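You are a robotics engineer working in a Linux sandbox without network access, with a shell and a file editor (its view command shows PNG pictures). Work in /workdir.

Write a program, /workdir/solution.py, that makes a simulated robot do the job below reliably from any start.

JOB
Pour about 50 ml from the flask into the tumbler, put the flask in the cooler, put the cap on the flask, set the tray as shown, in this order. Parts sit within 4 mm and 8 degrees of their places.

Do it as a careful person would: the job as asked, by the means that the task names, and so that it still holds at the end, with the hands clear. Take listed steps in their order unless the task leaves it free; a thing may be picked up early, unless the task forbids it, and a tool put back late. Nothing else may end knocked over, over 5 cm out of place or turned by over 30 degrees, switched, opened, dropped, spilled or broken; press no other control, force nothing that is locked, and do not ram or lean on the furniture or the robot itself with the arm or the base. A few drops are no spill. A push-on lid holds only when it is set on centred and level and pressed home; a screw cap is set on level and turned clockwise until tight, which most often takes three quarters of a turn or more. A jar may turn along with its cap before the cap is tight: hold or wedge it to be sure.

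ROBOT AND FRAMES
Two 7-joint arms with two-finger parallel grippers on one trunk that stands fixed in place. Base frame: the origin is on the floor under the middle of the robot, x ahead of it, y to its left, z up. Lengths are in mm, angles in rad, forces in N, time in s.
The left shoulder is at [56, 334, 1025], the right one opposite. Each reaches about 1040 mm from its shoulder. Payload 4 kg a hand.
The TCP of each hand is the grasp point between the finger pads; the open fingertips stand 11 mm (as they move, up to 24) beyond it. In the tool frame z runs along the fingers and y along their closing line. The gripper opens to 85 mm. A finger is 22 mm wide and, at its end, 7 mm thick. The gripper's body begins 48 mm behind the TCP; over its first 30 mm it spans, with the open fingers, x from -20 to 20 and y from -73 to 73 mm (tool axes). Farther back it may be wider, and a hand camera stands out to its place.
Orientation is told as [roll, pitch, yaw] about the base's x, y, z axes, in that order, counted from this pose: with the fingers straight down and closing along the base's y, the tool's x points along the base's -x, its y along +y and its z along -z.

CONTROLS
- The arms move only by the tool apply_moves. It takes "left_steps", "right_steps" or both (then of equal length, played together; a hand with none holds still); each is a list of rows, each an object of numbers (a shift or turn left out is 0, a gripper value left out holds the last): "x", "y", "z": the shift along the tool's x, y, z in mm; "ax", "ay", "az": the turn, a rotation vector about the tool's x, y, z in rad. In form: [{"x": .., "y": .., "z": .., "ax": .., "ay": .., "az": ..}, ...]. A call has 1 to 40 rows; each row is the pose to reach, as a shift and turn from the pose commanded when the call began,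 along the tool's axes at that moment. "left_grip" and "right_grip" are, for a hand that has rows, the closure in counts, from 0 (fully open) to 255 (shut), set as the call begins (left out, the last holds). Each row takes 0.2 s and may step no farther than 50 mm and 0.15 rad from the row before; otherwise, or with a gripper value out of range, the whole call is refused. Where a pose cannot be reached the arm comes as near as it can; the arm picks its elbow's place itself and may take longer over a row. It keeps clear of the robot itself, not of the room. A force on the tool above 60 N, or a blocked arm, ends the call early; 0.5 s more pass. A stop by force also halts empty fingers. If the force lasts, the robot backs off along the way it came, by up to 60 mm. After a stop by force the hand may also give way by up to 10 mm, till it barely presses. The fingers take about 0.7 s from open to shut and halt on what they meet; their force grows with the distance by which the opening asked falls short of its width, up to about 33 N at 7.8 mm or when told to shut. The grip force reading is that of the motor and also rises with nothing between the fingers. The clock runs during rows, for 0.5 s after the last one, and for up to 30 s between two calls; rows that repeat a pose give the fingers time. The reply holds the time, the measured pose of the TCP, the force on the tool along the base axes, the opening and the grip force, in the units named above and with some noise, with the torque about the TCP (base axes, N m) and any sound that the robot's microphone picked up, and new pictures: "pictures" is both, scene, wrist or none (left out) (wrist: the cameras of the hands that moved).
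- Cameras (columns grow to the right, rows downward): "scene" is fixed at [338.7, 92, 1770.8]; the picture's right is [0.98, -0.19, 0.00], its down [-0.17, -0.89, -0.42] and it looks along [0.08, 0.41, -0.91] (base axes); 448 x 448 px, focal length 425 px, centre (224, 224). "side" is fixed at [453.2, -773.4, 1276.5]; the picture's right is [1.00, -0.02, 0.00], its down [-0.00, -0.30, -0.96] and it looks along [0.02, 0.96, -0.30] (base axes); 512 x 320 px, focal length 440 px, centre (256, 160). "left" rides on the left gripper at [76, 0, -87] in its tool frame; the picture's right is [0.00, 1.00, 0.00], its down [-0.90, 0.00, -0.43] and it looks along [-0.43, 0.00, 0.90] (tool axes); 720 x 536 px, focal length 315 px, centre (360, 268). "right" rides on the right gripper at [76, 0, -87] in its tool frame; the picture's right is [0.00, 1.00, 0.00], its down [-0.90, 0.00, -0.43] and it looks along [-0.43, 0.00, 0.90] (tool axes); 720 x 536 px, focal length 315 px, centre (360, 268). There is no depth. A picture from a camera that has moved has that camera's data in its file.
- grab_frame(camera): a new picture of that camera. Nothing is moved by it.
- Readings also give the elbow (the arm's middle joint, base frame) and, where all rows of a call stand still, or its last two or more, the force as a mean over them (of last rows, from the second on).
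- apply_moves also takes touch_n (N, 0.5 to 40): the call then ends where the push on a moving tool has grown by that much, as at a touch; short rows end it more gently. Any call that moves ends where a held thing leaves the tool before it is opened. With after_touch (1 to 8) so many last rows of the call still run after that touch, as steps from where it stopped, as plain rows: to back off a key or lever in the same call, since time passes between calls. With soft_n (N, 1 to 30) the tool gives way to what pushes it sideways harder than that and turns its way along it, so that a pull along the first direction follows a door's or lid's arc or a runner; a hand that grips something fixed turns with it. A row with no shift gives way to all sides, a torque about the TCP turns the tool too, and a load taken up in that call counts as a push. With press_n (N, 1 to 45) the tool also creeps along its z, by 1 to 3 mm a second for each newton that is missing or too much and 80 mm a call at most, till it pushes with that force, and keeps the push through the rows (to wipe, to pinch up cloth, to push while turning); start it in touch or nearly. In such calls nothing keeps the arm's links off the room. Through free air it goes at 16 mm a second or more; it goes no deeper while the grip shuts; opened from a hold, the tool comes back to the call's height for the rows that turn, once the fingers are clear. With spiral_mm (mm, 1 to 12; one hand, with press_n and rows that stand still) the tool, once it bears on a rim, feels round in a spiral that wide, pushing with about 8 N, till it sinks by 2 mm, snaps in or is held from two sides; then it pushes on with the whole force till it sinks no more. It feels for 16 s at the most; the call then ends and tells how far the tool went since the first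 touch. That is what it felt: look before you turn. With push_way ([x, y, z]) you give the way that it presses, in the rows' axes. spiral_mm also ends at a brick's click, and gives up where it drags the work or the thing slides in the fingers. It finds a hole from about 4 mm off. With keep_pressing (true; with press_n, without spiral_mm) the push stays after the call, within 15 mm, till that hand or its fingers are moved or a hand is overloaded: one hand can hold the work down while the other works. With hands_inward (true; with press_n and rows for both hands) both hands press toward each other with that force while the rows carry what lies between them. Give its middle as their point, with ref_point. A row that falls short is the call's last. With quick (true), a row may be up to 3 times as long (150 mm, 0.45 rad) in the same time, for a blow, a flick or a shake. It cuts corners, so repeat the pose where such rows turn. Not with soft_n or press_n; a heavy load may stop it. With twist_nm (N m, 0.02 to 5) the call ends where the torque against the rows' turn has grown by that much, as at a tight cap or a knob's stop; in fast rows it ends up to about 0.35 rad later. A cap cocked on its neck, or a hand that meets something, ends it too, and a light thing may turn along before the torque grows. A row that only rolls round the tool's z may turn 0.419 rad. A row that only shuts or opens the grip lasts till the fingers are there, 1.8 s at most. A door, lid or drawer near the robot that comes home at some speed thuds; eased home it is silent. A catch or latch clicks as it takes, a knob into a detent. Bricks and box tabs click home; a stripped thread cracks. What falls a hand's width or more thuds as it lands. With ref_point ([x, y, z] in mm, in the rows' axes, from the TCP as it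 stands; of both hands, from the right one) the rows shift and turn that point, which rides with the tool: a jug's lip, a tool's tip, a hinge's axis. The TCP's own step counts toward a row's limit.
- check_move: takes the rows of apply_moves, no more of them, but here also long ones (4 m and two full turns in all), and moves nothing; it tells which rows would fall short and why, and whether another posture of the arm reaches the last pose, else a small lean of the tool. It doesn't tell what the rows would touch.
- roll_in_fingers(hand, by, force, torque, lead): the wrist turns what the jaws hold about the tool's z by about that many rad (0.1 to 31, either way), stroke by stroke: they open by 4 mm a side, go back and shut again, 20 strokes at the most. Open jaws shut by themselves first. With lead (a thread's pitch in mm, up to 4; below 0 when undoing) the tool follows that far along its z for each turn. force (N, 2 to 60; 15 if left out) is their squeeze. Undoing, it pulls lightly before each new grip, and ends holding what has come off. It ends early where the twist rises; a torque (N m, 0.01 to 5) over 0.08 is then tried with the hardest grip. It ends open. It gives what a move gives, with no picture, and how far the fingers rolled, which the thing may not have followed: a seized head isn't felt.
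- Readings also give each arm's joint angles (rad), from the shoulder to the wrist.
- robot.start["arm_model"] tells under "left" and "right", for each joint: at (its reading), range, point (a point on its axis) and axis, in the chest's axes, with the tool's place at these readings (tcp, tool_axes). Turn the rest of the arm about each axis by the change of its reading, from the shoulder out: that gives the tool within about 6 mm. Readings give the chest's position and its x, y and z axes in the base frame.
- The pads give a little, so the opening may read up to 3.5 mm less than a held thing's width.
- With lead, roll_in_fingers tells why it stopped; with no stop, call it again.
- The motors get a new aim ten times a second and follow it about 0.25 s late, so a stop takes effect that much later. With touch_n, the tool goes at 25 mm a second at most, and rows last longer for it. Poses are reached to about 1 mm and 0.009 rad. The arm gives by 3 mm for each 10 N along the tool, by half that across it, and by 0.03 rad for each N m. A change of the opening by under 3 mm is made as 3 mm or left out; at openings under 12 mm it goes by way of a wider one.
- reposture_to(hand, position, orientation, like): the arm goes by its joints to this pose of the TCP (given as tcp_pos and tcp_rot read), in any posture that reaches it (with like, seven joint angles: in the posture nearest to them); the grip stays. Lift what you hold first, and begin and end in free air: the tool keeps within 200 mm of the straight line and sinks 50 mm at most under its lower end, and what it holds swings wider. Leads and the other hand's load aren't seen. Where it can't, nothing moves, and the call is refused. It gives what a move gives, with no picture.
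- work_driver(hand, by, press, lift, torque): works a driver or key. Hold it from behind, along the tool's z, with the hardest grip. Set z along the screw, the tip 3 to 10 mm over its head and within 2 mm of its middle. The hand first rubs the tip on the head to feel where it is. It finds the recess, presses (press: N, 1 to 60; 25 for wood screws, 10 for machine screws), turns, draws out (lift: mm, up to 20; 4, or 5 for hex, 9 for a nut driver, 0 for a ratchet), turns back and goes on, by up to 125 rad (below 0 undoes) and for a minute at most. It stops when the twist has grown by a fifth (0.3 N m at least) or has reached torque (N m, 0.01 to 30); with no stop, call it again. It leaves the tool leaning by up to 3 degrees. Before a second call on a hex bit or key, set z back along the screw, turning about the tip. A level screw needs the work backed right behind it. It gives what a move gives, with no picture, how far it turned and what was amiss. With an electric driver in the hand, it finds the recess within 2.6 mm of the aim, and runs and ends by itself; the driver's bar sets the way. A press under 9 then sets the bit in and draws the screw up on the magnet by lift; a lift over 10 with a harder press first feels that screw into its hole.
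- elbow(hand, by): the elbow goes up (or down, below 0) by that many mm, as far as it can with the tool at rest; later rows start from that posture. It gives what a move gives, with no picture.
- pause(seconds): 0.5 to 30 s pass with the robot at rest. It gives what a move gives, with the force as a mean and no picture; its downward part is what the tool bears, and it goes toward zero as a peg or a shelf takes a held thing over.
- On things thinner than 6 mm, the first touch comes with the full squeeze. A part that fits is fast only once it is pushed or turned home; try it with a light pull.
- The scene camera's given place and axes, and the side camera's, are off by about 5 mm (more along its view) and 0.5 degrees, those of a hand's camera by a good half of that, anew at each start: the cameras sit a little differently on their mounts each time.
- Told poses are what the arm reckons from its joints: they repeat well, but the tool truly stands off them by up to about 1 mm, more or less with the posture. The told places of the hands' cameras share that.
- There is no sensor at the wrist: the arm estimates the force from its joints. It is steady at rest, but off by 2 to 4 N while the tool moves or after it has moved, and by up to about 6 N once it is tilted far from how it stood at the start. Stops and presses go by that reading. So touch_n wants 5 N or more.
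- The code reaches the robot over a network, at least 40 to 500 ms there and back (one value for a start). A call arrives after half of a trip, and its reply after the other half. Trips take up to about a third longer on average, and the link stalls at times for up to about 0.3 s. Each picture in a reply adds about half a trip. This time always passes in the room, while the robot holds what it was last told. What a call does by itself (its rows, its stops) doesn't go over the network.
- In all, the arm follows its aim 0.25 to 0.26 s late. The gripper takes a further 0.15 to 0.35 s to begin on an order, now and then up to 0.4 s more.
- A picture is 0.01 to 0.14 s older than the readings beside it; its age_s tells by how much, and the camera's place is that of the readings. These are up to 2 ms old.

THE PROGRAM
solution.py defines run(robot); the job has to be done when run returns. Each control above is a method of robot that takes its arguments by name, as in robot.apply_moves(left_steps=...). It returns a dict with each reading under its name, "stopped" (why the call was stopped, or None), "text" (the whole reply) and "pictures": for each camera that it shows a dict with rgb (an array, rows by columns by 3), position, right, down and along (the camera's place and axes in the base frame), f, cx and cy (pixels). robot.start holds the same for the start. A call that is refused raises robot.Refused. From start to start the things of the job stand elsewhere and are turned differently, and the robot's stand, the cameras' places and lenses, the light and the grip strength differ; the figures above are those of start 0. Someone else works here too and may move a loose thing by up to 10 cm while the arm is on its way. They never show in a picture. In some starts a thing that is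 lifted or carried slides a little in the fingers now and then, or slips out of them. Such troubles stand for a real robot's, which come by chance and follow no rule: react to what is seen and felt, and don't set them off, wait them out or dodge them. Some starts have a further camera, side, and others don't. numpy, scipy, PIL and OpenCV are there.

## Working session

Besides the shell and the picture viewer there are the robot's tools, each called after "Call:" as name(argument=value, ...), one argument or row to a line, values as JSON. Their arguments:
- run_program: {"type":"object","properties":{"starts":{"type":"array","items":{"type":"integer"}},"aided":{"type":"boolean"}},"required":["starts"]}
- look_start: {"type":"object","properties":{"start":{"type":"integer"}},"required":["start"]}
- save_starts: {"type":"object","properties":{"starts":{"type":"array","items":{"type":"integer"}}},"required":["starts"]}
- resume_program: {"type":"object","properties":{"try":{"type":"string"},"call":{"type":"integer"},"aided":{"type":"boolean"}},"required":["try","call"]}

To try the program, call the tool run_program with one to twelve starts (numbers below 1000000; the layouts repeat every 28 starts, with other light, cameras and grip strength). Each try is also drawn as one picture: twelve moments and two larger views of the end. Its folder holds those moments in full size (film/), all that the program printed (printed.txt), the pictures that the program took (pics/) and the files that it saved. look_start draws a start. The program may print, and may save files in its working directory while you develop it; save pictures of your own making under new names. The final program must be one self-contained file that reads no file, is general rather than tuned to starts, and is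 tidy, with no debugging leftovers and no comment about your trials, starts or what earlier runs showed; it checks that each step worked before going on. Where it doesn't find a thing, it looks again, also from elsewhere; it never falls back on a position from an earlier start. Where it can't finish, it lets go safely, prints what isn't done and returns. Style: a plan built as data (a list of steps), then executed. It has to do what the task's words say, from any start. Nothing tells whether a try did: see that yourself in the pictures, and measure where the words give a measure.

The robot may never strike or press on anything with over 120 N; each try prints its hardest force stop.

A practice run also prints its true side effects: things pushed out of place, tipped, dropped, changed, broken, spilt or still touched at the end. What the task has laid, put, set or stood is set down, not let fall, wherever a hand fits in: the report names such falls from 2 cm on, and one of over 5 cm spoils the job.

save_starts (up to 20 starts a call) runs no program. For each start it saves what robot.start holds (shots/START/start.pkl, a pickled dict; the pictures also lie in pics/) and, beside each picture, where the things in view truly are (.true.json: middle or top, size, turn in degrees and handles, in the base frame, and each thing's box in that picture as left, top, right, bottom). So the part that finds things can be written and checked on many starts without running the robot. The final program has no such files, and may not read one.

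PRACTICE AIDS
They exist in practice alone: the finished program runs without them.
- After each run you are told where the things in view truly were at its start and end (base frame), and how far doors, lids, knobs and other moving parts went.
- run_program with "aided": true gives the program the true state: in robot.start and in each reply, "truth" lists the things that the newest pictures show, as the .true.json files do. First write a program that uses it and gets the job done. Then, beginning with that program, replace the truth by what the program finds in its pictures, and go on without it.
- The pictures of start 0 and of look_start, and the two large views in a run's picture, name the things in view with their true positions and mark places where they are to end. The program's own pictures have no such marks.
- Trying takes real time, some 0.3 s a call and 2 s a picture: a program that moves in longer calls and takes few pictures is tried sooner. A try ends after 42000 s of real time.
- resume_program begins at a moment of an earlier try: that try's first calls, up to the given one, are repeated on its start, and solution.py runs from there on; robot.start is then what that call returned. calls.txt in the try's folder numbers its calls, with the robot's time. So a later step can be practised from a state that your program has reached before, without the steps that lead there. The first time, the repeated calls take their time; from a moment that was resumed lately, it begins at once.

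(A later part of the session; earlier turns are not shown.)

```bash
cd /workdir && cat src/e_motion.py src/f_scene.py
```

```text
# ---------------------------------------------------------------- moving the arms

UPPER_ARM, FOREARM = 421.0, 314.0
NEAREST, FARTHEST, STEEPEST = 285.0, 712.0, 0.22
CAMERA, GAZE = np.array([76.0, 0.0, -87.0]), np.array([-0.24, 0.0, 0.97])
LEVELS = (0, 60, 100, 130, 160, 200, 240, 290, 340, 400)


class Trouble(Exception):
    """A step cannot go on as it was planned."""


def hand_pose(pos, heading, lean, roll=0.0):
    """Camera side toward `heading`, fingers leaning that way by `lean` and sideways by `roll`."""
    return frame(pos, Rotation.from_euler("ZYX", [heading, -lean, np.pi + roll]).as_matrix())


def heading_of(pose):
    return np.arctan2(pose[0, 1], -pose[1, 1])


def reach_band(height):
    """Least and greatest level distance of the wrist from the shoulder; the upper arm never stands upright."""
    over_elbow = height - UPPER_ARM * np.cos(STEEPEST)
    past_elbow, near, far = np.sqrt(np.maximum(
        np.square([FOREARM, NEAREST, FARTHEST]) - np.square([over_elbow, height, height]), 0))
    return max(UPPER_ARM * np.sin(STEEPEST) + past_elbow, near), far


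def blend(a, b, t, turn=None):
    """The pose part way from a to b, turning about the vertical by `turn` in all."""
    turn = wrap(heading_of(b) - heading_of(a)) if turn is None else turn
    rest = rotvec_of(a.T @ frame(rot=-UP * turn) @ b)
    rot = frame(rot=UP * turn * t) @ frame(rot=a[:3, :3]) @ frame(rot=rest * t)
    return frame(a[:3, 3] + (b[:3, 3] - a[:3, 3]) * t, rot[:3, :3])


def stride(a, b, step, swing):
    """How many rows it takes from a to b."""
    return max(gap(a, b) / step, np.linalg.norm(rotvec_of(a.T @ b)) / swing)


def paced(poses, step, swing, ease=0):
    """Evenly timed poses along a chain of poses, easing in and out over `ease` rows."""
    lengths = np.r_[0, np.cumsum([stride(a, b, step, swing) + 1e-6 for a, b in zip(poses, poses[1:])])]
    for count in itertools.count(max(1, int(np.ceil(lengths[-1])))):
        speed = np.minimum(1, np.minimum(np.arange(1, count + 1), np.arange(count, 0, -1)) / (ease + 1))
        if speed.sum() >= lengths[-1]:
            break
    out = []
    for s in np.cumsum(speed) / speed.sum() * lengths[-1]:
        i = min(np.searchsorted(lengths, s) - 1, len(poses) - 2)
        out.append(blend(poses[i], poses[i + 1], (s - lengths[i]) / (lengths[i + 1] - lengths[i])))
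    return out


def clearance(poses, points, bodies, cap=15.0, table=True):
    """The least distance, up to cap, of points carried through the poses from the bodies and the table."""
    cloud = np.vstack([apply(pose, points) for pose in poses])
    least = min(cap, cloud[:, 2].min() - TABLE) if table else cap
    for body in bodies:
        least = min(least, body.distance(cloud, cap).min())
    return least


def crowding(poses, points, bodies):
    """A cost for each part of the bodies that the points come near; infinite if they all but touch."""
    cloud = np.vstack([apply(pose, points) for pose in poses])
    cost = 0.0
    for body in bodies:
        local = unapply(body.pose, cloud)
        for part in body.parts:
            near = local[((local - part.middle) ** 2).sum(1) < (part.reach + 12) ** 2]
            least = part.distance(near).min(initial=12)
            if least < 1:
                return np.inf
            cost += 1.5 * (1 - least / 12) ** 2
    return cost


class Arm:
    """One arm: what it can reach, and its moves, grip and camera."""

    def __init__(self, robot, state, name):
        self.robot, self.state, self.name = robot, state, name
        model = robot.start["arm_model"][name]
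        self.shoulder = np.add(model["point"][1], robot.start["chest position"])
        self.length = np.linalg.norm(np.subtract(model["tcp"], model["point"][5]))
        self.sense = np.sign(model["axis"][0][2])
        self.aim = self.pose
        self.camera = Camera()
        self.held = self.taken = self.source = None
        self.shunned = []
        self.heard = ""

    @property
    def pose(self):
        return tool_pose(self.state, self.name)

    @property
    def opening(self):
        return self.state[self.name + "_grip_width"]

    @property
    def joints(self):
        return self.state[self.name + "_joint angles"]

    @property
    def wound(self):
        """Whether the joints have left the posture that the reckoning of reach counts on."""
        joints = self.joints
        return min(joints[1], joints[5]) < 0 or abs(joints[2]) > 1.6 or abs(joints[4]) > 2.4

    @property
    def home(self):
        bearing = 0.5 * np.sign(self.shoulder[1])
        return hand_pose(self.shoulder + (450 * np.cos(bearing), 450 * np.sin(bearing), 110), bearing, 0.0)

    def wrist(self, pose):
        return pose[:3, 3] - self.length * pose[:3, 2] - self.shoulder

    def bearing(self, pose):
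        wrist = self.wrist(pose)
        return np.arctan2(wrist[1], wrist[0])

    def elbow(self, pose):
        """The elbow's highest place for a pose, from the shoulder."""
        wrist = self.wrist(pose)
        d = np.linalg.norm(wrist)
        cosine = np.clip((UPPER_ARM ** 2 + d ** 2 - FOREARM ** 2) / (2 * UPPER_ARM * d), -1, 1)
        return UPPER_ARM * (wrist / d * cosine + unit(UP - wrist * wrist[2] / d ** 2) * np.sqrt(1 - cosine ** 2))

    def twist(self, pose):
        """The heading counted from the arm's own direction: about what the wrist joints have to turn."""
        return wrap(heading_of(pose) - self.bearing(pose))

    def strain(self, pose):
        """0 for a pose well within reach, 1 near a limit, infinite beyond it."""
        wrist = self.wrist(pose)
        flat = np.linalg.norm(wrist[:2])
        low, high = reach_band(wrist[2])
        if not low <= flat <= high or any(stride(pose, other, 15, 0.3) < 1 for other in self.shunned):
            return np.inf
        bend = np.arccos(np.clip(unit(wrist - self.elbow(pose)) @ pose[:3, 2], -1, 1))
        twist, bearing = abs(self.twist(pose)), abs(self.bearing(pose))
        if bend > 2.0 or twist > 2.85 or bearing > 2.3:
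            return np.inf
        return max(0, 1 - (high - flat) / 60, 0.6 - (flat - low) / 80, (bend - 1.55) / 0.4, 0.7 - 1.5 * bend,
                   (twist - 1.3) / 1.1, (bearing - 1.6) / 0.6)

    def within_reach(self, pose):
        """The pose, moved level toward or away from the shoulder as far as the reach asks."""
        wrist = self.wrist(pose)
        flat = np.linalg.norm(wrist[:2])
        low, high = reach_band(wrist[2])
        return shifted(pose, [*(wrist[:2] / flat * (np.clip(flat, low + 1, high - 1) - flat)), 0])

    def bulk(self, opening=None, held=None):
        points = hand_skin(round(self.opening if opening is None else opening))
        return points if held is None else np.vstack([points, apply(held.pose, held.skin())])

    def routes(self, goal, points, bodies, via):
        """Yield the lowest clear ways to the goal, straight or bent toward `via`, with the hand turning either way round.

        A way is a list of legs (up, across, down), each a chain of poses. Those with a wide berth come first.
        """
        start = self.aim
        natural = self.bearing(goal) - self.bearing(start) + self.twist(goal) - self.twist(start)
        turns = natural, natural - np.sign(natural) * 2 * np.pi
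        ends = [clearance([pose], points, bodies) - 1 for pose in (start, goal)]
        for berth, turn, detour in itertools.product((10, 3), turns, (0.0, 1.0)):
            for level in LEVELS:
                a, b = (raised(pose, max(0, max(TABLE + level, goal[2, 3]) - pose[2, 3])) for pose in (start, goal))
                count = int(max(abs(turn) / 0.25, stride(a, b, 30, 0.25), 6 * detour)) + 1
                across = [blend(a, b, t, turn) for t in np.linspace(0, 1, count + 1)]
                pull = detour * np.array([*(via - across[count // 2][:3, 3])[:2], 0])
                across = [shifted(pose, pull * np.sin(np.pi * i / count)) for i, pose in enumerate(across)]
                needs = min(berth, ends[0]), 12 if stride(start, goal, 10, 0.1) > 1 else min(ends), min(berth, ends[1])
                legs = [([self.within_reach(pose) for pose in paced(leg, 12, 0.08)], need)
                        for leg, need in zip(([start, a], across, [b, goal]), needs)
                        if stride(leg[0], leg[len(leg) // 2], 1, 0.01) > 0.5]
                if all(clearance(leg[::every], points, bodies) >= need for every in (5, 1) for leg, need in legs):
                    yield [leg for leg, _ in legs]
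                    break

    def call(self, control, **arguments):
        try:
            reply = getattr(self.robot, control)(**arguments)
        except self.robot.Refused as refusal:
            raise Trouble(f"{control} was refused: {refusal}") from refusal
        self.state.update({key: value for key, value in reply.items() if key in self.state})
        self.heard += str(reply.get("heard") or "")
        return reply

    def rows(self, poses):
        back = inverse(self.aim)
        return [dict(zip(("x", "y", "z", "ax", "ay", "az"), map(float, (*step[:3, 3], *rotvec_of(step)))))
                for step in (back @ pose for pose in poses)]

    def can_follow(self, poses):
        """Ask the robot whether the arm gets through the poses."""
        reply = self.call("check_move", **{self.name + "_steps": self.rows(poses[::-(len(poses) // 40 + 1)][::-1])})
        return "short" not in reply["text"]

    def play(self, poses, opening=None, **options):
        """One call through the given poses. Rows count from the commanded pose, so that is kept track of."""
        if opening is not None:
            options[self.name + "_grip"] = int(np.clip(round((85.7 - opening) / 0.337), 0, 255))
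        reply = self.call("apply_moves", **{self.name + "_steps": self.rows(poses)}, **options)
        plain = not reply["stopped"] and "press_n" not in options and stride(poses[-1], self.pose, 4, 0.02) < 1
        self.aim = blend(poses[-1], self.pose, min(0.8, 0.2 + gap(self.aim, poses[-1]) / 300) if plain else 1.0)
        return reply

    def follow(self, legs, step=45.0, swing=0.13, ease=1, **options):
        """Go through chains of poses, all but halting at the end of each; gives the last reply."""
        poses = [self.aim]
        for leg in legs:
            poses += paced([poses[-1], *leg], step, swing, ease) + leg[-1:]
        poses = poses[1:] or poses
        while True:
            count = sum(1 for _ in itertools.takewhile(
                lambda pose: np.linalg.norm(rotvec_of(self.aim.T @ pose)) < 2.9, poses[:40]))
            reply = self.play(poses[:count], **options)
            if reply["stopped"] or count == len(poses) or stride(self.aim, poses[count], 50, 0.15) > 1:
                return reply
            poses = poses[count:]

    def move(self, goal, step=20.0, **options):
        """Go straight to the goal; tells whether nothing stopped the hand."""
        return not self.follow([[goal]], step, 0.06, **options)["stopped"]

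    def rise(self, height, step=20.0):
        self.move(raised(self.aim, height), step)

    def grip(self, opening):
        self.play([self.aim], opening)

    def unwind(self):
        """Go home by the joints, into the posture with the elbow up and the wrist in mid-range."""
        home = self.home
        if self.pose[2, 3] < home[2, 3] - 30:
            self.move(self.within_reach(raised(self.aim, home[2, 3] - 20 - self.aim[2, 3])), 40)
        rot = Rotation.from_matrix(home[:3, :3] @ np.diag([-1.0, 1.0, -1.0])).as_euler("xyz")
        self.call("reposture_to", hand=self.name, position=home[:3, 3].tolist(), orientation=rot.tolist(),
                  like=[float(self.sense * self.bearing(home)), 0.3, 0.0, 1.3, 0.0, 1.55, 0.0])
        self.aim = self.pose

    def lift_elbow(self):
        sunk = self.shoulder[2] + self.elbow(self.pose)[2] - self.state[self.name + "_elbow"][2]
        if sunk > 30:
            self.call("elbow", hand=self.name, by=float(sunk))
            self.aim = blend(self.aim, self.pose, 0.5)

    def view(self):
        picture = self.call("grab_frame", camera=self.name)["pictures"][self.name]
        return View(picture, self.camera, Body("hand", hand_parts(round(self.opening, 1)), self.pose))

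    def vantages(self, spot, distance, heading=None, slant=0.2):
        """(cost, pose) for pictures of a spot from about that far, with the camera about that way round."""
        own = np.arctan2(*(spot - self.shoulder)[1::-1])
        out = []
        for turn, lean in itertools.product(np.arange(-6, 7) * 0.3, (0.0, 0.25, 0.5, 0.75, 1.0)):
            pose = hand_pose((0, 0, 0), own + turn, lean)
            pose = shifted(pose, spot - apply(pose, CAMERA + GAZE * distance))
            near = self.within_reach(pose)
            off = 0.1 * abs(turn) if heading is None else abs(wrap(own + turn - heading))
            out.append((gap(pose, near) / distance * 5 + self.strain(near) + 0.7 * off + (0.4 + slant) * abs(lean - slant), near))
        return sorted(out, key=lambda choice: choice[0])


# ---------------------------------------------------------------- keeping track of the things

# What stands on the table, the easiest to tell first.
LOOSE = ("block", "cup", "pot", "cap", "lid", "saucer", "saucer", "tumbler", "flask", "picks")
# What stands in the block, and where.
IN_BLOCK = (("handle", (-18, 0, 5)), ("stirrer", (22, -24, 5)), ("stirrer", (22, 24, 5)))


class Scene:
    """Where everything is, and the looking that keeps this true."""

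    def __init__(self, robot):
        self.robot = robot
        state = dict(robot.start)
        self.arms = [Arm(robot, state, name) for name in ("left", "right")]
        self.workers = self.arms
        self.tray = self.table = self.leaflet = self.room = None
        self.loose, self.seated = [], {}
        self.level = self.juice = 0.0

    def things(self, *without):
        bodies = [self.tray, self.leaflet, *self.loose, *self.seated.values()]
        return [body for body in bodies if body and body not in without]

    def nearest(self, kind):
        """The loose thing of that kind that is nearest to the tray."""
        if not any(body.kind == kind for body in self.loose):
            self.find(kind, [])
        return min((body for body in self.loose if body.kind == kind), key=lambda body: gap(body.pose, self.tray.pose))

    def arm_for(self, spot):
        return min(self.workers, key=lambda arm: np.linalg.norm(arm.shoulder - spot))

    def obstacles(self, *without):
        return self.things(*without) + [self.room]

    def go(self, arm, goal, opening=None, then=()):
        """Take the hand, and what it holds, to the goal on a clear way, such that it can go on through `then`."""
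        for other in self.arms:
            if other is not arm and gap(other.pose, other.home) > 20:
                self.rest(other)
        if arm.wound and not arm.held:
            self.rest(arm)
        self.travel(arm, goal, opening, then)

    def travel(self, arm, goal, opening=None, then=()):
        arm.lift_elbow()
        points = arm.bulk(max(arm.opening, opening or 0), arm.held)
        routes = arm.routes(goal, points, self.obstacles(), apply(self.tray.pose, (0, -150, 0)))
        legs = next((legs for legs in routes if arm.can_follow([*sum(legs, []), goal, *then])), None)
        if legs is None:
            arm.shunned += [goal, *then]
            raise Trouble("there is no clear way for the hand")
        pace = (30.0, 0.1, 2) if arm.held else (45.0, 0.13, 1)
        reply = arm.follow(legs, *pace, opening=opening)
        if reply["stopped"] or stride(arm.pose, goal, 8, 0.04) > 1:
            raise Trouble(f"the hand did not arrive ({reply['stopped'] or 'out of reach'})")

    def rest(self, arm):
        """Take an empty hand out of the way without turning its wrist, then its joints back to mid-range."""
        swing = UP * (arm.bearing(arm.home) - arm.bearing(arm.aim))
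        self.travel(arm, arm.within_reach(frame(arm.home[:3, 3], turned(arm.aim, swing, arm.shoulder)[:3, :3])))
        arm.unwind()

    def look(self, spot, distance, heading=None, arms=None, slant=0.2):
        """A picture of the spot from about that far."""
        choices = [(cost + gap(arm.pose, pose) / 1500, arm, pose)
                   for arm in arms or self.workers for cost, pose in arm.vantages(spot, distance, heading, slant)]
        for _, arm, pose in sorted(choices, key=lambda choice: choice[0]):
            if clearance([pose], arm.bulk(85), self.obstacles()) >= 14:
                self.go(arm, pose, 85.0)
                return arm.view()
        raise Trouble("there is no free place to look from")

    def spot_tray(self):
        """The tray, roughly: in the scene camera's pictures from before and after the arms go home, else from the hands."""
        camera = Camera()
        views = [View(self.robot.start["pictures"]["scene"], camera)]
        for arm in sorted(self.arms, key=lambda arm: gap(arm.pose, arm.home)):
            arm.unwind()
        views.append(View(self.robot.grab_frame(camera="scene")["pictures"]["scene"], camera))
        for arm, inward in [(None, 0), *itertools.product(self.arms, (0.0, 0.7, 1.3))]:
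            if arm:
                swing = -UP * inward * np.sign(arm.shoulder[1])
                lookout = arm.within_reach(turned(turned(arm.home, arm.home[:3, 1] * -0.5, arm.home[:3, 3] + UP * 310),
                                                  swing, arm.shoulder))
                arm.move(lookout, 40)
                views = [arm.view()]
                arm.move(arm.home, 40)
            learn_grey(views)
            merit, tray = max((search("tray", [view], upright(520, 0, TABLE), (330, 700), np.arange(36) * np.pi / 36)[0]
                               for view in views), key=lambda found: found[0])
            if merit > 0.42:
                facing_away = tray.pose[:2, 1] @ tray.pos[:2] > 0
                return tray if facing_away else tray.at(tray.pose @ upright(0, 0, 0, np.pi))
        raise Trouble("the tray is not to be seen")

    def survey(self):
        """Find the tray, calibrate the hands' cameras on it, and find the rest."""
        self.tray = self.spot_tray()
        self.room = make("unexplored", self.tray.pose)
        reach = {arm: np.linalg.norm((arm.shoulder - self.tray.pos)[:2]) for arm in self.arms}
        self.workers = [arm for arm in self.arms if reach[arm] <= max(800, min(reach.values()))]
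        views = []
        for arm in self.workers:
            own = np.arctan2(*(self.tray.pos - arm.shoulder)[1::-1])
            views += [self.look(self.tray.pos, 320, own + turn, [arm]) for turn in (1.3, 0, -1.3)]
            for side in (1, -1):
                if arm is self.arm_for(apply(self.tray.pose, (side * 300, 0, 0))):
                    views += [self.look(apply(self.tray.pose, (side * 310, y, 0)), 360,
                                        yaw_of(self.tray.pose) + np.pi / 2 + side * turn, [arm])
                              for y, turn in ((-50, 0.6), (130, -0.6))]
        learn_grey(views, apply(self.tray.pose, [(side * x, y, 0) for side in (1, -1)
                                                 for x in range(180, 401, 20) for y in range(-120, 101, 20)]))
        rough = search("tray", views, self.tray.pose, (40, 40), np.linspace(-0.09, 0.09, 13))[0][1]
        self.tray, backing = calibrate(rough, views)
        if backing < 0.6:
            raise Trouble("the tray does not look as it should")
        turns = np.linspace(-0.28, 0.28, 29)
        self.table = search("table", views, self.tray.pose @ upright(0, 50, 0), (90, 90), turns)[0][1]
        leaflet = search("leaflet", views, self.tray.pose @ upright(0, 140, 0), (130, 70), turns)[0][1]
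        self.leaflet = fit(leaflet, views, (4, 4, 0, 0, 0, 0.03), [self.tray], reach=8.0)[0]
        for kind in LOOSE:
            self.find(kind, views)
        self.room = make("neighbours", self.table.pose)

    def recognise(self, kind, views, middle, half):
        """Enter the thing among the loose ones if the views show it."""
        found = candidates("juice" if kind == "flask" else kind, views, middle, half, self.things())
        if not found or found[0][1] < 0.33 or found[0][0] + 2 * found[0][1] < 1.35:
            return None
        body = found[0][2]
        if kind == "flask":
            self.level = body.pos[2] - TABLE
            body = filled_flask(raised(body.pose, -self.level), self.level)
        self.loose.append(body)
        if kind == "block":
            for name, place in IN_BLOCK:
                part = make(name, body.pose @ upright(*place))
                self.loose.append(fit(part, best_views(part, views, [body]), (1, 1, 0, 0, 0, 0), [body])[0])
        return body

    def find(self, kind, views, near=None):
        """Search the views, then new ones from round the place given, then new ones of the whole table."""
        views = list(views)
        whole = self.table.pose, (445, 210)
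        stations = [(apply(self.table.pose, (x, y, 0)), turn, whole) for turn in (0.7, -0.7)
                    for x, y in ((330, -110), (330, 110), (0, -150), (-330, -110), (-330, 110))]
        if near is not None:
            stations = [(near, turn, (upright(*near[:2], TABLE), (130, 130))) for turn in (0, 0.9, -0.9)] + stations
        body = self.recognise(kind, views, *whole) if views else None
        for spot, turn, region in stations:
            if body:
                return body
            views = views[-5:] + [self.look(spot, 330, yaw_of(self.table.pose) + np.pi / 2 + turn)]
            body = self.recognise(kind, views, *region)
        if not body:
            raise Trouble(f"the {kind} is not to be seen")
        return body

    def refit_tray(self, view, *others):
        """Correct the tray's place, and that of all that sits on it, by a close picture."""
        tray, backing = fit(self.tray, [view], (1.5, 1.5, 0.5, 0, 0, 0.003), self.things(self.tray) + list(others), reach=2.5)
        if backing > 0.45:
            change = tray.pose @ inverse(self.tray.pose)
            for body in (self.tray, *self.seated.values()):
                body.pose = change @ body.pose
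        return backing > 0.45

    def confirm(self, body, views, reach=4.0, least=0.38):
        """Correct a standing thing's place by close pictures; tells whether it is there."""
        turn = {"flask": 0.05, "handle": 0.02, "block": 0.02}.get(body.kind, 0)
        tilt = {"stirrer": 0.02, "handle": 0.01}.get(body.kind, 0)
        found, backing = fit(body, views, (2.5, 2.5, 0.4, tilt, tilt, turn), self.things(body),
                             pivot=body.pos, reach=reach)
        if backing > least:
            body.pose = found.pose
        return backing > least

    def find_again(self, body):
        """Look for a loose thing that is no longer where it was."""
        self.loose.remove(body)
        return self.find(body.kind, [], body.pos)
```

```bash
cd /workdir && cat src/g_job.py
```

```text
# ---------------------------------------------------------------- handling the things

class Put(NamedTuple):
    """A thing goes to `at` on the tray or on an earlier step's thing, past a rim that high, with that much play.

    One that stands `proud` of its place when set in is then pressed home.
    """
    name: str
    kind: str
    on: str
    at: tuple
    rim: float
    play: float
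    proud: float = 0.0


class Grip(NamedTuple):
    """How a kind of thing is held: its width, and how high above its foot the fingertips are."""
    width: float
    tip: float
    leans: tuple = (0.0, 0.2, 0.35, 0.5, 0.7, 0.9, 1.1)
    rolls: tuple = (0.0,)
    faces: int = 0


GRIPS = {"flask": Grip(50.0, 56.5, (0.785, 0.65, 0.92), faces=4), "cap": Grip(36.8, 4.0), "saucer": Grip(57.4, 7.0),
         "cup": Grip(53.5, 48.0), "tumbler": Grip(53.2, 48.0), "pot": Grip(57.0, 14.0), "lid": Grip(17.2, 15.0),
         "picks": Grip(27.0, 20.0), "stirrer": Grip(12.2, 87.0),
         "handle": Grip(20.6, 154.0, (0.0, 0.2, 0.35), (-0.3, 0.3), faces=2)}
# Where a thing is tried while it lands on its seat's rim, in units of the seat's play.
PROBES = [radius * np.array([np.cos(a), np.sin(a), 0]) for radius, count in ((0, 2), (1.1, 6), (0, 1), (2.2, 9), (0, 1))
          for a in np.arange(count) * 2 * np.pi / count]


def height_of(body):
    return body.skin()[:, 2].max()


def fits(kind, opening):
    """Whether shut fingers stand as far apart as they do on such a thing."""
    return abs(opening - GRIPS[kind].width + 1.5) < 4


def headings(kind, pose):
    faces = GRIPS[kind].faces
    return yaw_of(pose) + np.pi / 2 + np.arange(faces or 24) * 2 * np.pi / (faces or 24)


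def grasp_pose(kind, pose, heading, lean, roll):
    grip = GRIPS[kind]
    if kind == "handle":
        hand = hand_pose(apply(pose, (0, 0, 165)), heading, lean, roll)
        return hand @ frame((0, 0, 165 - grip.tip - fingertip(grip.width)))
    height = grip.tip + fingertip(grip.width) * np.cos(lean) + 11 * np.sin(lean)
    return hand_pose(apply(pose, (0, 0, height)), heading, lean)


def gripped(body, hand):
    """The body in the tool frame, once the pads have centred it and lie flat on it."""
    pose = body.pose
    if body.kind == "flask":
        pose = upright(*body.pos, heading_of(hand))
    elif body.kind == "handle":
        pose = turned(pose, UP * wrap(2 * (heading_of(hand) - np.pi / 2 - yaw_of(pose))) / 2, body.pos)
    pose = inverse(hand) @ pose
    pose[1, 3] -= apply(pose, (0, 0, GRIPS[body.kind].tip + 11))[1]
    return body.at(pose)


def seating_pose(held, place, heading):
    """The hand's pose, about that way round, that stands the held thing upright on the place."""
    yaw = heading - heading_of(inverse(held.pose))
    faces = GRIPS[held.kind].faces
    if faces:
        yaw = yaw_of(place) + np.round((yaw - yaw_of(place)) * faces / (2 * np.pi)) * 2 * np.pi / faces
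    return upright(*place[:3, 3], yaw) @ inverse(held.pose)


def hidden_share(points, pose, bodies):
    """How much of the points the bodies hide from the hand's camera."""
    return np.any([body.hides(points, apply(pose, CAMERA), 2.0) for body in bodies], axis=0).mean()


class Handler(Scene):
    """Picking up, setting down and pressing home."""

    def ranked(self, arm, options, points, obstacles, sights):
        """Yield the options, each a list of poses, as (cost, poses): those with least strain, crowding and hiding first."""
        waiting = sorted(((max(map(arm.strain, poses)) + 0.1 * abs(arm.twist(poses[0])), poses) for poses in options),
                         key=lambda option: option[0])
        costed = []
        for effort, poses in [option for option in waiting if option[0] < np.inf] + [(99.0, None)]:
            costed.sort(key=lambda option: option[0])
            while costed and costed[0][0] <= effort:
                yield costed.pop(0)
            if poses:
                shaft = [raised(poses[0], height) for height in range(50, 180, 25)]
                cost = effort + crowding(poses + shaft, points, obstacles)
                if cost < np.inf:
                    costed.append((cost + 2 * sum(hidden_share(sights, pose, obstacles) for pose in poses[:2]), poses))

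    def cheapest(self, *arguments):
        return next(self.ranked(*arguments), (np.inf, None))

    def plan_seating(self, arm, held, step, *without):
        place = self.place(step)
        poses = (seating_pose(held, place, heading) for heading in headings(held.kind, place))
        return self.cheapest(arm, [[raised(pose, step.rim + 5), pose, raised(pose, step.rim + 35)] for pose in poses],
                             arm.bulk(GRIPS[held.kind].width + 8), self.obstacles(*without),
                             apply(raised(place, step.rim + 3), held.skin(20.0)))

    def plan_grasp(self, body, later_cost):
        """The arm, its grasp and the pose above it that suit both the taking and what follows best, if any."""
        grip, best = GRIPS[body.kind], (np.inf, None, None)
        rise = height_of(body) - grip.tip + 14
        for lean, roll, arm in itertools.product(grip.leans, grip.rolls, self.workers):
            cost = 1.2 * abs(lean - grip.leans[0])
            if cost < best[0]:
                poses = (grasp_pose(body.kind, body.pose, heading, lean, roll) for heading in headings(body.kind, body.pose))
                taking, poses = self.cheapest(arm, [[pose, raised(pose, rise), raised(pose, rise / 2)] for pose in poses],
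                                              arm.bulk(grip.width + 12), self.obstacles(body),
                                              apply(body.pose, body.skin(20.0)))
                cost += taking
            if cost < best[0]:
                best = min(best, (cost + later_cost(arm, gripped(body, poses[0])), arm, poses), key=lambda option: option[0])
        return best[1] and (best[1], *best[2][:2])

    def check_hold(self, arm):
        if not fits(arm.held.kind, arm.opening):
            raise Trouble(f"the {arm.held.kind} is not in the fingers")

    def watch(self, arm):
        """A picture, and by it where the held thing sits in the fingers now: as it was taken, or slid and turned."""
        self.check_hold(arm)
        view = arm.view()
        if arm.held.kind != "flask":
            hand = view.hand.pose
            body = arm.held.at(hand @ arm.taken)
            pinch = apply(body.pose, (0, 0, (GRIPS[body.kind].tip + height_of(body)) / 2))
            axes = upright(0, 0, 0, heading_of(hand))[:3, :3]
            steady, slid = (fit(body, [view], sigma, (), axes, pinch, reach) for sigma, reach in (
                ((0.6, 0.4, 0.3, 0.006, 0.012, 0.006), 2.0), ((1.5, 0.5, 4, 0.012, 0.08, 0.012), 9.0)))
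            if slid[1] > max(0.35, steady[1] + 0.08):
                arm.taken = arm.held.pose = inverse(hand) @ slid[0].pose
            elif steady[1] > 0.3:
                arm.held.pose = inverse(hand) @ steady[0].pose
        return view

    def take(self, kind, later_cost):
        """Pick up the loose thing of that kind that is nearest to the tray; gives the arm."""
        for attempt in range(5):
            body, least = self.nearest(kind), 0.38 - 0.05 * attempt
            plan = self.plan_grasp(body, functools.partial(later_cost, body))
            if not plan:
                raise Trouble(f"no hand can get at the {kind}")
            (arm, grasp, above), planned = plan, body.pose
            self.go(arm, above, GRIPS[kind].width + 12, [grasp])
            if not self.confirm(body, [arm.view()], 8.0, least):
                self.find_again(body)
            elif gap(planned, body.pose) < 4:
                grasp = body.pose @ inverse(planned) @ grasp
                arm.move(raised(grasp, above[2, 3] - grasp[2, 3]))
                if arm.move(grasp, 5.0, touch_n=8) and self.close_on(arm, body, least):
                    return arm
                arm.rise(above[2, 3] - arm.aim[2, 3])
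        raise Trouble(f"the {kind} could not be grasped")

    def close_on(self, arm, body, least):
        """Grip the thing if it is still between the fingers, and lift it clear."""
        expected, width = body.pose, GRIPS[body.kind].width
        if body.kind != "flask" and not (self.confirm(body, [arm.view()], least=least) and gap(expected, body.pose) < 3):
            return False
        held = gripped(body, arm.pose)
        arm.grip(0.0)
        if not fits(body.kind, arm.opening):
            arm.grip(width + 12)
            return False
        self.loose.remove(body)
        arm.held, arm.taken, arm.source = held, held.pose, body.pose
        low = clearance([raised(body.pose, 18)], body.skin(), self.things()) > 8
        arm.rise(18 if low else 45, 8.0)
        self.watch(arm)
        return True

    def place(self, step):
        base = self.seated[step.on] if step.on else self.tray
        return upright(*base.pos, yaw_of(base.pose)) @ upright(*step.at)

    def standing_off(self, arm, step):
        """How far the held thing's foot is above its place."""
        return apply(arm.pose, arm.held.pos)[2] - self.place(step)[2, 3]

    def seat(self, arm, step):
        """Lower the held thing into its seat; where it lands on the rim, look again and try a little aside."""
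        poses = self.plan_seating(arm, arm.held, step)[1]
        if poses is None:
            raise Trouble(f"the {step.kind} cannot be brought to its place")
        heading = heading_of(poses[0])

        def over(height, aside=(0, 0, 0)):
            return raised(seating_pose(arm.held, shifted(self.place(step), aside), heading), height)

        def sight():
            view = self.watch(arm)
            self.refit_tray(view, arm.held.at(view.hand.pose @ arm.held.pose))

        self.go(arm, over(step.rim + 13), then=[over(0)])
        sight()
        arm.move(over(step.rim + 5), 5.0)
        highest = step.rim
        for probe in PROBES:
            sight()
            arm.move(over(step.rim + 3, probe * step.play), 5.0)
            arm.heard = ""
            arm.move(over(-1.5, probe * step.play), 1.5, touch_n=6)
            if step.proud + 2 < self.standing_off(arm, step) < highest - 4:
                arm.move(over(-12.0, probe * step.play), 1.5, touch_n=11)
            self.watch(arm)
            height = self.standing_off(arm, step)
            highest = max(highest, height)
            if height < highest - step.rim + min(step.proud + 3, (step.proud + step.rim) / 2):
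                return
            arm.rise(step.rim + 4 - height, 5.0)
        raise Trouble(f"the {step.kind} does not go into its seat")

    def release(self, arm):
        """Let go and rise clear; gives the thing as it was left."""
        body, grip = arm.held.at(arm.pose @ arm.held.pose), GRIPS[arm.held.kind]
        arm.held = None
        arm.grip(grip.width + 8)
        arm.rise(height_of(body) - grip.tip + 14)
        return body.at(upright(*body.pos, yaw_of(body.pose)))

    def holder(self):
        return next((arm for arm in self.arms if arm.held), None)

    def fetch(self, step):
        """The arm that holds the step's thing, after picking it up if need be."""
        return self.holder() or self.take(step.kind, lambda body, arm, held: self.plan_seating(arm, held, step, body)[0])

    def put(self, step):
        if step.name not in self.seated:
            arm = self.fetch(step)
            self.seat(arm, step)
            self.seated[step.name] = self.release(arm)
            self.seated[step.name].pose[2, 3] = self.place(step)[2, 3] + step.proud
        body = self.seated[step.name]
        arm = min(self.workers, key=lambda arm: gap(arm.pose, body.pose))
        if step.proud:
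            self.press(arm, step)
        view = arm.view()
        self.refit_tray(view)
        if not self.confirm(body, [view], least=0.3) or np.linalg.norm((body.pos - self.place(step)[:3, 3])[:2]) > 3.3:
            self.loose.append(self.seated.pop(step.name))
            raise Trouble(f"the {step.kind} does not sit in its place")

    def set_aside(self, kind, pose):
        """Stand a thing of that kind at a pose off the tray."""
        at = inverse(self.tray.pose) @ pose
        step = Put("", kind, "", (*at[:3, 3], yaw_of(at)), 27 if kind in ("stirrer", "handle") else 6, 0.8)
        arm = self.fetch(step)
        self.seat(arm, step)
        self.loose.append(self.release(arm))

    def free_spots(self, body):
        """Poses on the table where the body would stand clear of the other things."""
        spots = [self.table.pose @ upright(x, y, 0) for x in range(-400, 401, 40) for y in range(-170, 131, 30)]
        return [spot for spot in spots if clearance([raised(spot, 3)], body.skin(), self.things(body), 30, False) >= 30]

    def press(self, arm, step):
        """Press the thing down with the tips of the shut fingers, harder each time, till it has been heard to snap."""
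        body = self.seated[step.name]
        top = apply(body.pose, (0, 0, height_of(body)))
        for lean in (0.0, 0.15, 0.3, 0.45, 0.6):
            tip = frame((10 if lean else 0, 0, -fingertip(0)))
            options = [[hand_pose(top + UP * height, heading, lean) @ tip for height in (0, 12)]
                       for heading in heading_of(arm.pose) + np.arange(24) * np.pi / 12]
            cost, poses = self.cheapest(arm, options, arm.bulk(0), self.obstacles(body), top[None])
            if cost < 0.7 + lean:
                break
        if poses is None:
            raise Trouble(f"the {step.kind} cannot be pressed")
        arm.grip(0.0)
        self.go(arm, poses[1], then=poses[:1])
        arm.move(raised(poses[0], -6), 2.0, touch_n=6)
        for force in (15, 25, 35, 45):
            arm.play([arm.aim] * 8, press_n=force, push_way=(-UP @ arm.aim[:3, :3]).tolist())
            if "snap" in arm.heard:
                break
        print('pressed', force, repr(arm.heard), round(arm.pose[2, 3] - poses[0][2, 3] + step.proud, 1))
        arm.rise(force + 15, 10.0)
        arm.grip(60.0)
        body.pose[2, 3] = self.place(step)[2, 3]

    def recover(self, afresh):
        """After a trouble: find a thing that has left the fingers; to start afresh, stand a held one back."""
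        arm = self.holder()
        if arm and not fits(arm.held.kind, arm.opening):
            lost, arm.held = arm.held, None
            arm.rise(60)
            self.find(lost.kind, [], np.array([*arm.pose[:2, 3], TABLE]))
        elif arm and afresh:
            self.set_aside(arm.held.kind, arm.source)

    def withdraw(self):
        """Let go of what is held, back where it was or else on what lies below, and take the hands away."""
        with contextlib.suppress(Trouble):
            self.recover(True)
        for arm in self.arms:
            with contextlib.suppress(Trouble):
                if arm.held:
                    arm.move(raised(arm.aim, TABLE - 2 - apply(arm.aim, arm.held.pos)[2]), 5.0, touch_n=8)
                    self.loose.append(self.release(arm))
                if gap(arm.pose, arm.home) > 20:
                    self.rest(arm)
```

```bash
cd /workdir && cat src/h_pour.py src/z_plan.py t_dbg.py t_run.py; cat ed.py lg.py kq.py sl.py rs.py
```

```text
# ---------------------------------------------------------------- pouring

LIP = np.array([12.5, 0.0, 138.0])
RIM = 68.0
FLASK_INSIDE = [Prism(3, 90, 7.5, half=(16, 16)), Prism(90, 116, 25, 12.5), Prism(116, 138, 12.5)]
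TUMBLER_INSIDE = Prism(8, RIM, 21.35, 25.07)
LOOKING = 0.25
AWKWARD = 1.6
TILTS = (LOOKING, 0.55, 0.9, 1.1, 1.3, 1.5, 1.68)


@functools.cache
def flask_cells():
    """Points that fill the flask, one for each 8 cubic millimetres."""
    grid = np.mgrid[-23.5:24:1, -23:24:2, 4:138:4].reshape(3, -1).T
    return grid[np.min([part.distance(grid) for part in FLASK_INSIDE], axis=0) <= 0]


def brimming_tilt(ml):
    """The tilt at which that much juice reaches the flask's lip."""
    tilts = np.linspace(1.8, 0.9, 46)
    kept = [((LIP - flask_cells()) @ (-np.sin(tilt), 0, np.cos(tilt)) > 0).sum() * 0.008 for tilt in tilts]
    return np.interp(ml, kept, tilts)


def head_for(ml):
    """How many ml must stand above the lip for that many to run over it, as over a weir, in one dip."""
    return 7.8 + (ml + np.sqrt(ml ** 2 + 110 * ml)) / 2


def juice_in(tumbler, view):
    """The ml in the tumbler, from the height at which the edge of the juice shows through its mouth."""
    levels = np.arange(TUMBLER_INSIDE.z0, 56, 0.5)
    contrast = []
    for level in levels:
        edge, inner, outer = (apply(tumbler.pose, TUMBLER_INSIDE.ring(level, inset)) for inset in (0, 0.6, -0.6))
        mouth = edge + (view.eye - edge) * (RIM - level) / (view.eye[2] - edge[:, 2:])
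        seen = np.linalg.norm((mouth - tumbler.pos)[:, :2], axis=1) < 23
        change = (view.sample(view.tones, view.project(outer)[None]) - view.sample(view.tones, view.project(inner)[None]))[0]
        contrast.append(np.tanh(change[seen, 0] - change[seen, 1]).sum() / (seen.sum() + 4))
    level = levels[np.argmax(contrast)]
    print('tumbler level', level, 'contrast %.2f' % max(contrast))
    area = np.pi * TUMBLER_INSIDE.radius((level + levels[0]) / 2) ** 2
    return area * (level - levels[0]) / 1000 if max(contrast) > 0.15 else 0.0


def pouring_pose(held, tumbler, heading, floor, tilt):
    """The hand's pose that tilts the flask toward the tumbler.

    Near upright the flask is high and well back, where the camera looks into the tumbler. Then its lip
    comes over the tumbler, as low as it can while its foot stays `floor` above the table.
    """
    floor = np.interp(tilt, (LOOKING, 1.1), (85, floor))
    height = max(RIM + 9, floor + LIP[2] * np.cos(tilt) + (25 - LIP[0]) * np.sin(tilt))
    back = np.interp(tilt, (LOOKING, 0.9), (95, 9))
    lip = upright(*tumbler.pos, heading) @ frame((-back, 0, height), (0, tilt, 0))
    return lip @ frame(-LIP) @ inverse(held.pose)


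class Job(Handler):
    """The handling, and the pouring."""

    def plan_pouring(self, arm, held, spot, *without):
        """The cost of the best way to pour into the tumbler at that pose, and the hand's poses at TILTS."""
        tumbler = make("tumbler", spot)
        options = [[pouring_pose(held, tumbler, heading, floor, tilt) for tilt in TILTS]
                   for heading in np.arange(24) * np.pi / 12 for floor in (22, 45)]
        return self.cheapest(arm, options, arm.bulk(50, held), self.obstacles(self.nearest("tumbler"), *without) + [tumbler],
                             tumbler.pos[None] + UP * RIM)

    def take_flask(self, step):
        """Pick up the flask; before that, stand the tumbler elsewhere if there is no good way to pour where it is."""
        def later_cost(flask, arm, held, most=np.inf):
            pouring = self.plan_pouring(arm, held, self.nearest("tumbler").pose, flask)[0]
            return self.plan_seating(arm, held, step.then, flask)[0] + pouring if pouring < most else np.inf

        flask, tumbler = self.nearest("flask"), self.nearest("tumbler")
        if not self.plan_grasp(flask, functools.partial(later_cost, flask, most=AWKWARD)):
            arm = self.arm_for(flask.pos)
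            held = gripped(flask, grasp_pose("flask", flask.pose, 0.0, GRIPS["flask"].leans[0], 0.0))
            spot = min([tumbler.pose, *self.free_spots(tumbler)],
                       key=lambda spot: self.plan_pouring(arm, held, spot, flask)[0] + gap(spot, tumbler.pose) / 1000)
            if spot is not tumbler.pose:
                self.set_aside("tumbler", spot)
        self.juice = self.gauge_flask()
        return self.take("flask", later_cost)

    def gauge_flask(self):
        """Measure from two sides how high the juice stands in the flask; gives its ml."""
        for _ in range(3):
            flask = self.nearest("flask")
            arm = self.arm_for(flask.pos)
            own = np.arctan2(*(flask.pos - arm.shoulder)[1::-1])
            views = [self.look(flask.pos + UP * 60, 250, own + turn, [arm], 1.0) for turn in (0.9, -0.9)]
            juice, backing = fit(make("juice", raised(flask.pose, self.level)), views, (5, 5, 8, 0, 0, 0.08),
                                 self.things(flask), reach=10.0)
            print('level', self.level, juice.pos - flask.pos, backing)
            if backing > 0.33:
                self.level = juice.pos[2] - TABLE
                self.loose[self.loose.index(flask)] = filled_flask(raised(juice.pose, -self.level), self.level)
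                return 2.16 * (self.level - FLASK_INSIDE[0].z0)
            self.find_again(flask)
        raise Trouble("the juice in the flask is not to be seen")

    def aim_flask(self, arm):
        """Bring the flask to where the tumbler is seen; gives the hand's pose for each tilt, and the ml in the tumbler."""
        for _ in range(4):
            tumbler = self.nearest("tumbler")
            planned, poses = tumbler.pose, self.plan_pouring(arm, arm.held, tumbler.pose)[1]
            if poses is None:
                raise Trouble("there is no room to pour")
            self.go(arm, poses[0], then=poses[1:])
            view = self.watch(arm)
            if not self.confirm(tumbler, [view], 8.0):
                self.find_again(tumbler)
            elif gap(planned, tumbler.pose) < 5:
                floor = round(apply(poses[3] @ arm.held.pose, (25, 0, 0))[2] - TABLE)
                heading = heading_of(poses[0] @ arm.held.pose @ frame(rot=(np.pi, 0, 0)))
                return functools.partial(pouring_pose, arm.held, tumbler, heading, floor), juice_in(tumbler, view)
        raise Trouble("the tumbler is not to be seen")

    def dip(self, arm, pose_at, brimming, steepest):
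        """Tilt the flask past the brim, hold it for two seconds, and raise it briskly."""
        ready = min(1.3, brimming - 0.1)
        reply = arm.follow([[pose_at(tilt) for tilt in np.linspace(LOOKING, ready, 14)[1:]]], 15.0, 0.06)
        if not reply["stopped"] and stride(arm.pose, pose_at(ready), 4, 0.03) < 1:
            tilts = [*np.linspace(ready, steepest, 11)[1:], *[steepest] * 10, *np.linspace(steepest, 1.0, 10)[1:]]
            arm.play([pose_at(tilt) for tilt in tilts])
            ready = 1.0
        self.check_hold(arm)
        arm.follow([[pose_at(tilt) for tilt in np.linspace(ready, LOOKING, 10)[1:]]], 15.0, 0.06)

    def pour(self, step):
        """Pour in dips, each a little short of what is still wanted, and measure the tumbler after each."""
        arm = self.holder() or self.take_flask(step)
        pose_at, poured = self.aim_flask(arm)
        for _ in range(5):
            print('poured %.1f of %.1f' % (poured, self.juice))
            if poured > step.ml - 5:
                if poured > step.ml + 12:
                    print(f"{step.name}: {poured:.0f} ml have gone in")
                return
            kept = self.juice - head_for(step.ml - 1.5 - poured)
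            self.dip(arm, pose_at, brimming_tilt(self.juice), brimming_tilt(kept))
            before, (pose_at, poured) = poured, self.aim_flask(arm)
            gone = max(0.0, poured - before)
            self.juice = min(self.juice + 10, kept + head_for(gone)) - gone
        raise Trouble(f"only {poured:.0f} ml have gone in")


# ---------------------------------------------------------------- the plan

class Pour(NamedTuple):
    """That many ml go from the flask into the tumbler; the flask stays in the hand for the step `then`."""
    name: str
    ml: float
    then: Put


COOLING = Put("flask in the cooler", "flask", "", (*SEATS["cooler"], FLOOR), 32, 2.5)
PLAN = [
    Pour("juice into the tumbler", 50.0, COOLING),
    COOLING,
    Put("cap on the flask", "cap", "flask in the cooler", (0, 0, 124.6), 14, 0.7, 3.5),
    Put("far saucer", "saucer", "", (*SEATS["far saucer"], FLOOR), 5, 1.1),
    Put("near saucer", "saucer", "", (*SEATS["near saucer"], FLOOR), 5, 1.1),
    Put("cup on the far saucer", "cup", "far saucer", (0, 0, 12), 4, 2.0),
    Put("tumbler on the near saucer", "tumbler", "near saucer", (0, 0, 12), 4, 2.0),
    Put("plum pot", "pot", "", (*SEATS["pot"], FLOOR), 5, 1.2),
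    Put("lid on the pot", "lid", "plum pot", (0, 0, 31.0), 5.5, 0.7, 3.0),
    Put("toothpick pot", "picks", "", (*SEATS["picks"], FLOOR), 12, 0.8),
    Put("far stirrer", "stirrer", "", (*SEATS["far tube"], FLOOR), 28, 0.7),
    Put("near stirrer", "stirrer", "", (*SEATS["near tube"], FLOOR), 28, 0.7),
    Put("handle", "handle", "", (0, 0, FLOOR), 18, 0.7, 3.5),
]
ACTIONS = {Pour: Job.pour, Put: Job.put}
ATTEMPTS = 5


def carry_out(job, step):
    """Do a step, starting it over from the state that a trouble has left."""
    for attempt in range(ATTEMPTS):
        try:
            return ACTIONS[type(step)](job, step)
        except Trouble as trouble:
            if attempt == ATTEMPTS - 1:
                raise
            print(f"{step.name}: {trouble}; trying again")
            job.recover(attempt % 2)


def run(robot):
    job, left = Job(robot), list(PLAN)
    try:
        job.survey()
        while left:
            carry_out(job, left[0])
            del left[0]
    except Trouble as trouble:
        print(f"Stopped: {trouble}. Not done: {', '.join(step.name for step in left)}.")
    job.withdraw()

import pickle,sys,traceback,time
np.set_printoptions(precision=1,suppress=True,linewidth=200)
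LOG=[]; VIEWS=[]; JOB=[None]
_call=Arm.call
def call(self,control,**a):
    r=_call(self,control,**a)
    extra={k:v for k,v in r.items() if not k.startswith(('left','right','chest')) and k not in('text','pictures','truth','time_s') and v}
    tail=[l for l in r['text'].split('\n') if not l.startswith(('left','right','chest','time_s','truth'))]
    if control=='check_move': tail=[r['text']]
    LOG.append(dict(aim=self.aim.copy(),steps=a.get(self.name+'_steps'),n=len(LOG),arm=self.name,control=control,opt={k:v for k,v in a.items() if 'steps' not in k},rows=len(a.get(self.name+'_steps',())),t=r.get('time_s'),pose=self.pose,open=self.opening,force=self.state[self.name+'_wrist_force'],q=self.joints,extra=extra,tail=tail,truth=r.get('truth'),by=[f.name for f in traceback.extract_stack()[-6:-1]]))
    return r
Arm.call=call
_view=Arm.view
def view(self):
    v=_view(self); j=JOB[0]
    VIEWS.append(dict(n=len(LOG)-1,png=cv2.imencode('.png',v.rgb)[1],told=v.told.copy(),f=v.f,centre=v.centre,side=self.name,hand=v.hand.pose,open=self.opening,mount=self.camera.mount,grey=self.camera.grey,level=j.level,table=j.table and j.table.pose,
      things=[(b.kind,b.pose.copy()) for b in j.things()],held=self.held and (self.held.kind,self.held.pose.copy()),by=[f.name for f in traceback.extract_stack()[-4:-1]]))
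    v.n=len(VIEWS)-1
    return v
Arm.view=view
_fit=fit; FITS=[]
def fit(body,views,sigma,*a,**k):
    b,s=_fit(body,views,sigma,*a,**k)
    FITS.append(dict(kind=body.kind,views=[getattr(v,'n',-1) for v in views],before=body.pose.copy(),after=b.pose.copy(),s=s,sigma=sigma,by=traceback.extract_stack()[-2].name))
    return b,s
def save(): pickle.dump(dict(log=LOG,views=VIEWS,fits=FITS),open('dbg.pkl','wb'))
_run=run
_init=Job.__init__
def __init__(self,robot): _init(self,robot); JOB[0]=self
Job.__init__=__init__
_co=carry_out
def carry_out(job,step):
    n=len(LOG); _co(job,step); OUT.append('%s %d'%(step.name[:9],len(LOG)-n)+(' %.1f'%np.linalg.norm((job.seated[step.name].pos-job.place(step)[:3,3])[:2]) if step.name in job.seated else ''))
OUT=[]
def run(robot):
    try: _run(robot)
    finally: save(); print(' | '.join(OUT))
def sub(f,a,b,n=1):
    f='/workdir/src/'+f if '/' not in f and f[1]=='_' and f[0] in 'abcdefghiz' else f
    s=open(f).read(); assert s.count(a)>=1,(f,a); open(f,'w').write(s.replace(a,b,n))
def between(f,a,b,new):
    f='/workdir/src/'+f
    s=open(f).read(); i=s.index(a); j=s.index(b,i) if b else len(s); open(f,'w').write(s[:i]+new+s[j:])
from dev import *
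import sys
np.set_printoptions(precision=1)
class Dbg:
    def __init__(s,r):
        s.r=r; d=L(f'runs/{r}/dbg.pkl'); s.log,s.views,s.fits=d['log'],d['views'],d['fits']
    def view(s,i):
        e=s.views[i]; c=Camera(); c.mount=e['mount']; c.grey=e['grey']; T=e['told']
        v=View(dict(rgb=cv2.imdecode(e['png'],1),position=T[:3,3],right=T[:3,0],down=T[:3,1],along=T[:3,2],f=e['f'],cx=e['centre'][0]+.5,cy=e['centre'][1]+.5),c,Body('hand',hand_parts(round(e['open'],1)),e['hand']))
        v.things=[s.body(k,p,e) for k,p in e['things']]; v.held=e['held'] and s.body(e['held'][0],e['hand']@e['held'][1],e); return v
    def body(s,k,p,e): return filled_flask(p,e['level']) if k=='flask' else make(k,p)
    def show(s,a,b):
        for e in s.log[a:b]:
            by=[x for x in e['by'] if x not in('play','follow','call','view','<module>')][-2:]
            o=f"{e['n']} {e['arm'][0]} {'/'.join(by)} "
            if e['control']=='grab_frame':
                i=[k for k,v in enumerate(s.views) if v['n']==e['n']]; o+=f'view{i}'
                for f in s.fits:
                    if f['views']==i: d=inverse(f['before'])@f['after']; o+=f" {f['kind']} {f['s']:.2f} {f['after'][:3,3]-f['before'][:3,3]} {np.degrees(np.linalg.norm(rotvec_of(d))):.1f}d"
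            else: o+=f"{e['control'] if e['control']!='apply_moves' else ''} {e['opt'] or ''} {e['pose'][:3,3]} w{e['open']} F{e['force']} {e['extra'] or ''}"
            print(o)
    def pics(s,idx,cols=3,sc=.9,crop=None,over=True):
        ims=[]
        for i in idx:
            v=s.view(i); F=[f for f in s.fits if f['views']==[i]]
            B=[s.body(f['kind'],f['after'],s.views[i]) for f in F if f['kind']!='tray'][-1:] if over else []
            im=overlay(v,B,[t for t in v.things if not B or gap(t.pose,B[0].pose)>9],sc=sc,crop=crop,flip=True); cv2.putText(im,str(i),(5,20),0,.7,(255,255,0),2); ims.append(im)
        grid(ims,cols)
if __name__=='__main__':
    D=Dbg(sys.argv[1]); a=list(map(int,sys.argv[2:]))
    for x,y in zip(a[::2],a[1::2]): D.show(x,y)
from lg import *
np.set_printoptions(precision=2)
def sh(r,a,b):
    D=Dbg(r); print(r,len(D.log))
    for e in D.log[a:b or None]:
        if e['control']=='grab_frame': continue
        by=[x for x in e['by'] if x not in('play','follow','call','view','<module>','<genexpr>')][-2:]
        t=' '.join(e['tail'])[:300] if e['control']=='check_move' or e['extra'] else ''
        print(e['n'],'/'.join(by),e['rows'],*(('',) if e['control']=='check_move' else (e['pose'][:3,3].round(),'h%.2f'%heading_of(e['pose']),'l%.2f'%np.arccos(min(1,-e['pose'][2,2])),np.array(e['q']))),t)
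if __name__=='__main__': sh(sys.argv[1],int(sys.argv[2]),int(sys.argv[3]))
from lg import *
TN={v:k for k,v in NAMES.items()}
def slides(r):
    D=Dbg(r); o=[]
    # held intervals
    i=0; V=D.views
    while i<len(V):
        if not V[i]['held']: i+=1; continue
        k=V[i]['held'][0]; j=i
        while j+1<len(V) and V[j+1]['held'] and V[j+1]['held'][0]==k: j+=1
        a=max(n for n in range(V[i]['n']) if 'grip' in D.log[n]['by'] and 'close_on' in D.log[n]['by']); last=None; ev=[]
        for e in D.log[a:V[j]['n']+1]:
            T=[t for t in e['truth'] or [] if t['name']==TN[k]]
            if not T or e['control']!='apply_moves': continue
            t=min(T,key=lambda t:np.linalg.norm(t['centre']-e['pose'][:3,3])); p=unapply(e['pose'],t['centre'])
            if last is None: R=upright(0,0,0,heading_of(e['pose']))[:3,:3].T@e['pose'][:3,:3]; last=p
            if np.linalg.norm(p-last)>2.2: ev.append(f"#{e['n']}{[x for x in e['by'] if x in('close_on','travel','seat','dip')][-1:]}{(R@(p-last)).round().astype(int).tolist()}t{t.get('tilt')}".replace("'","").replace(' ','')); last=p
        if ev: o.append(k+' '+' '.join(ev[:5]))
        i=j+1
    print(r,' | '.join(o))
for r in sys.argv[1:]: slides(r)
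from fake import *
from lg import Dbg
def restore(run,n):
    D=Dbg(run); r,j=setup(int(run.split('start')[1])%28); v=[v for v in D.views if v['n']<=n][-1]
    B=[D.body(k,p,v) for k,p in v['things']]; j.tray,j.leaflet=B[:2]; j.loose=[b for b in B[2:] if max(np.abs(unapply(j.tray.pose,b.pos)[:2])/(145,90))>1]
    j.seated={s.name:b for s,b in zip(PLAN[1:],[b for b in B[2:] if b not in j.loose])}
    if v.get('table') is not None: j.table=make('table',v['table']); j.room=make('neighbours',v['table'])
    for a in j.arms:
        E=[e for e in D.log[:n+1] if e['arm']==a.name]
        if E: r.P[a.name]=E[-1]['pose']; r.w[a.name]=E[-1]['open']
        a.state.update(r.rep()); a.aim=a.pose
        if v['held'] and v['side']==a.name: a.held=D.body(*v['held'],v); a.taken=a.held.pose
    return r,j
```

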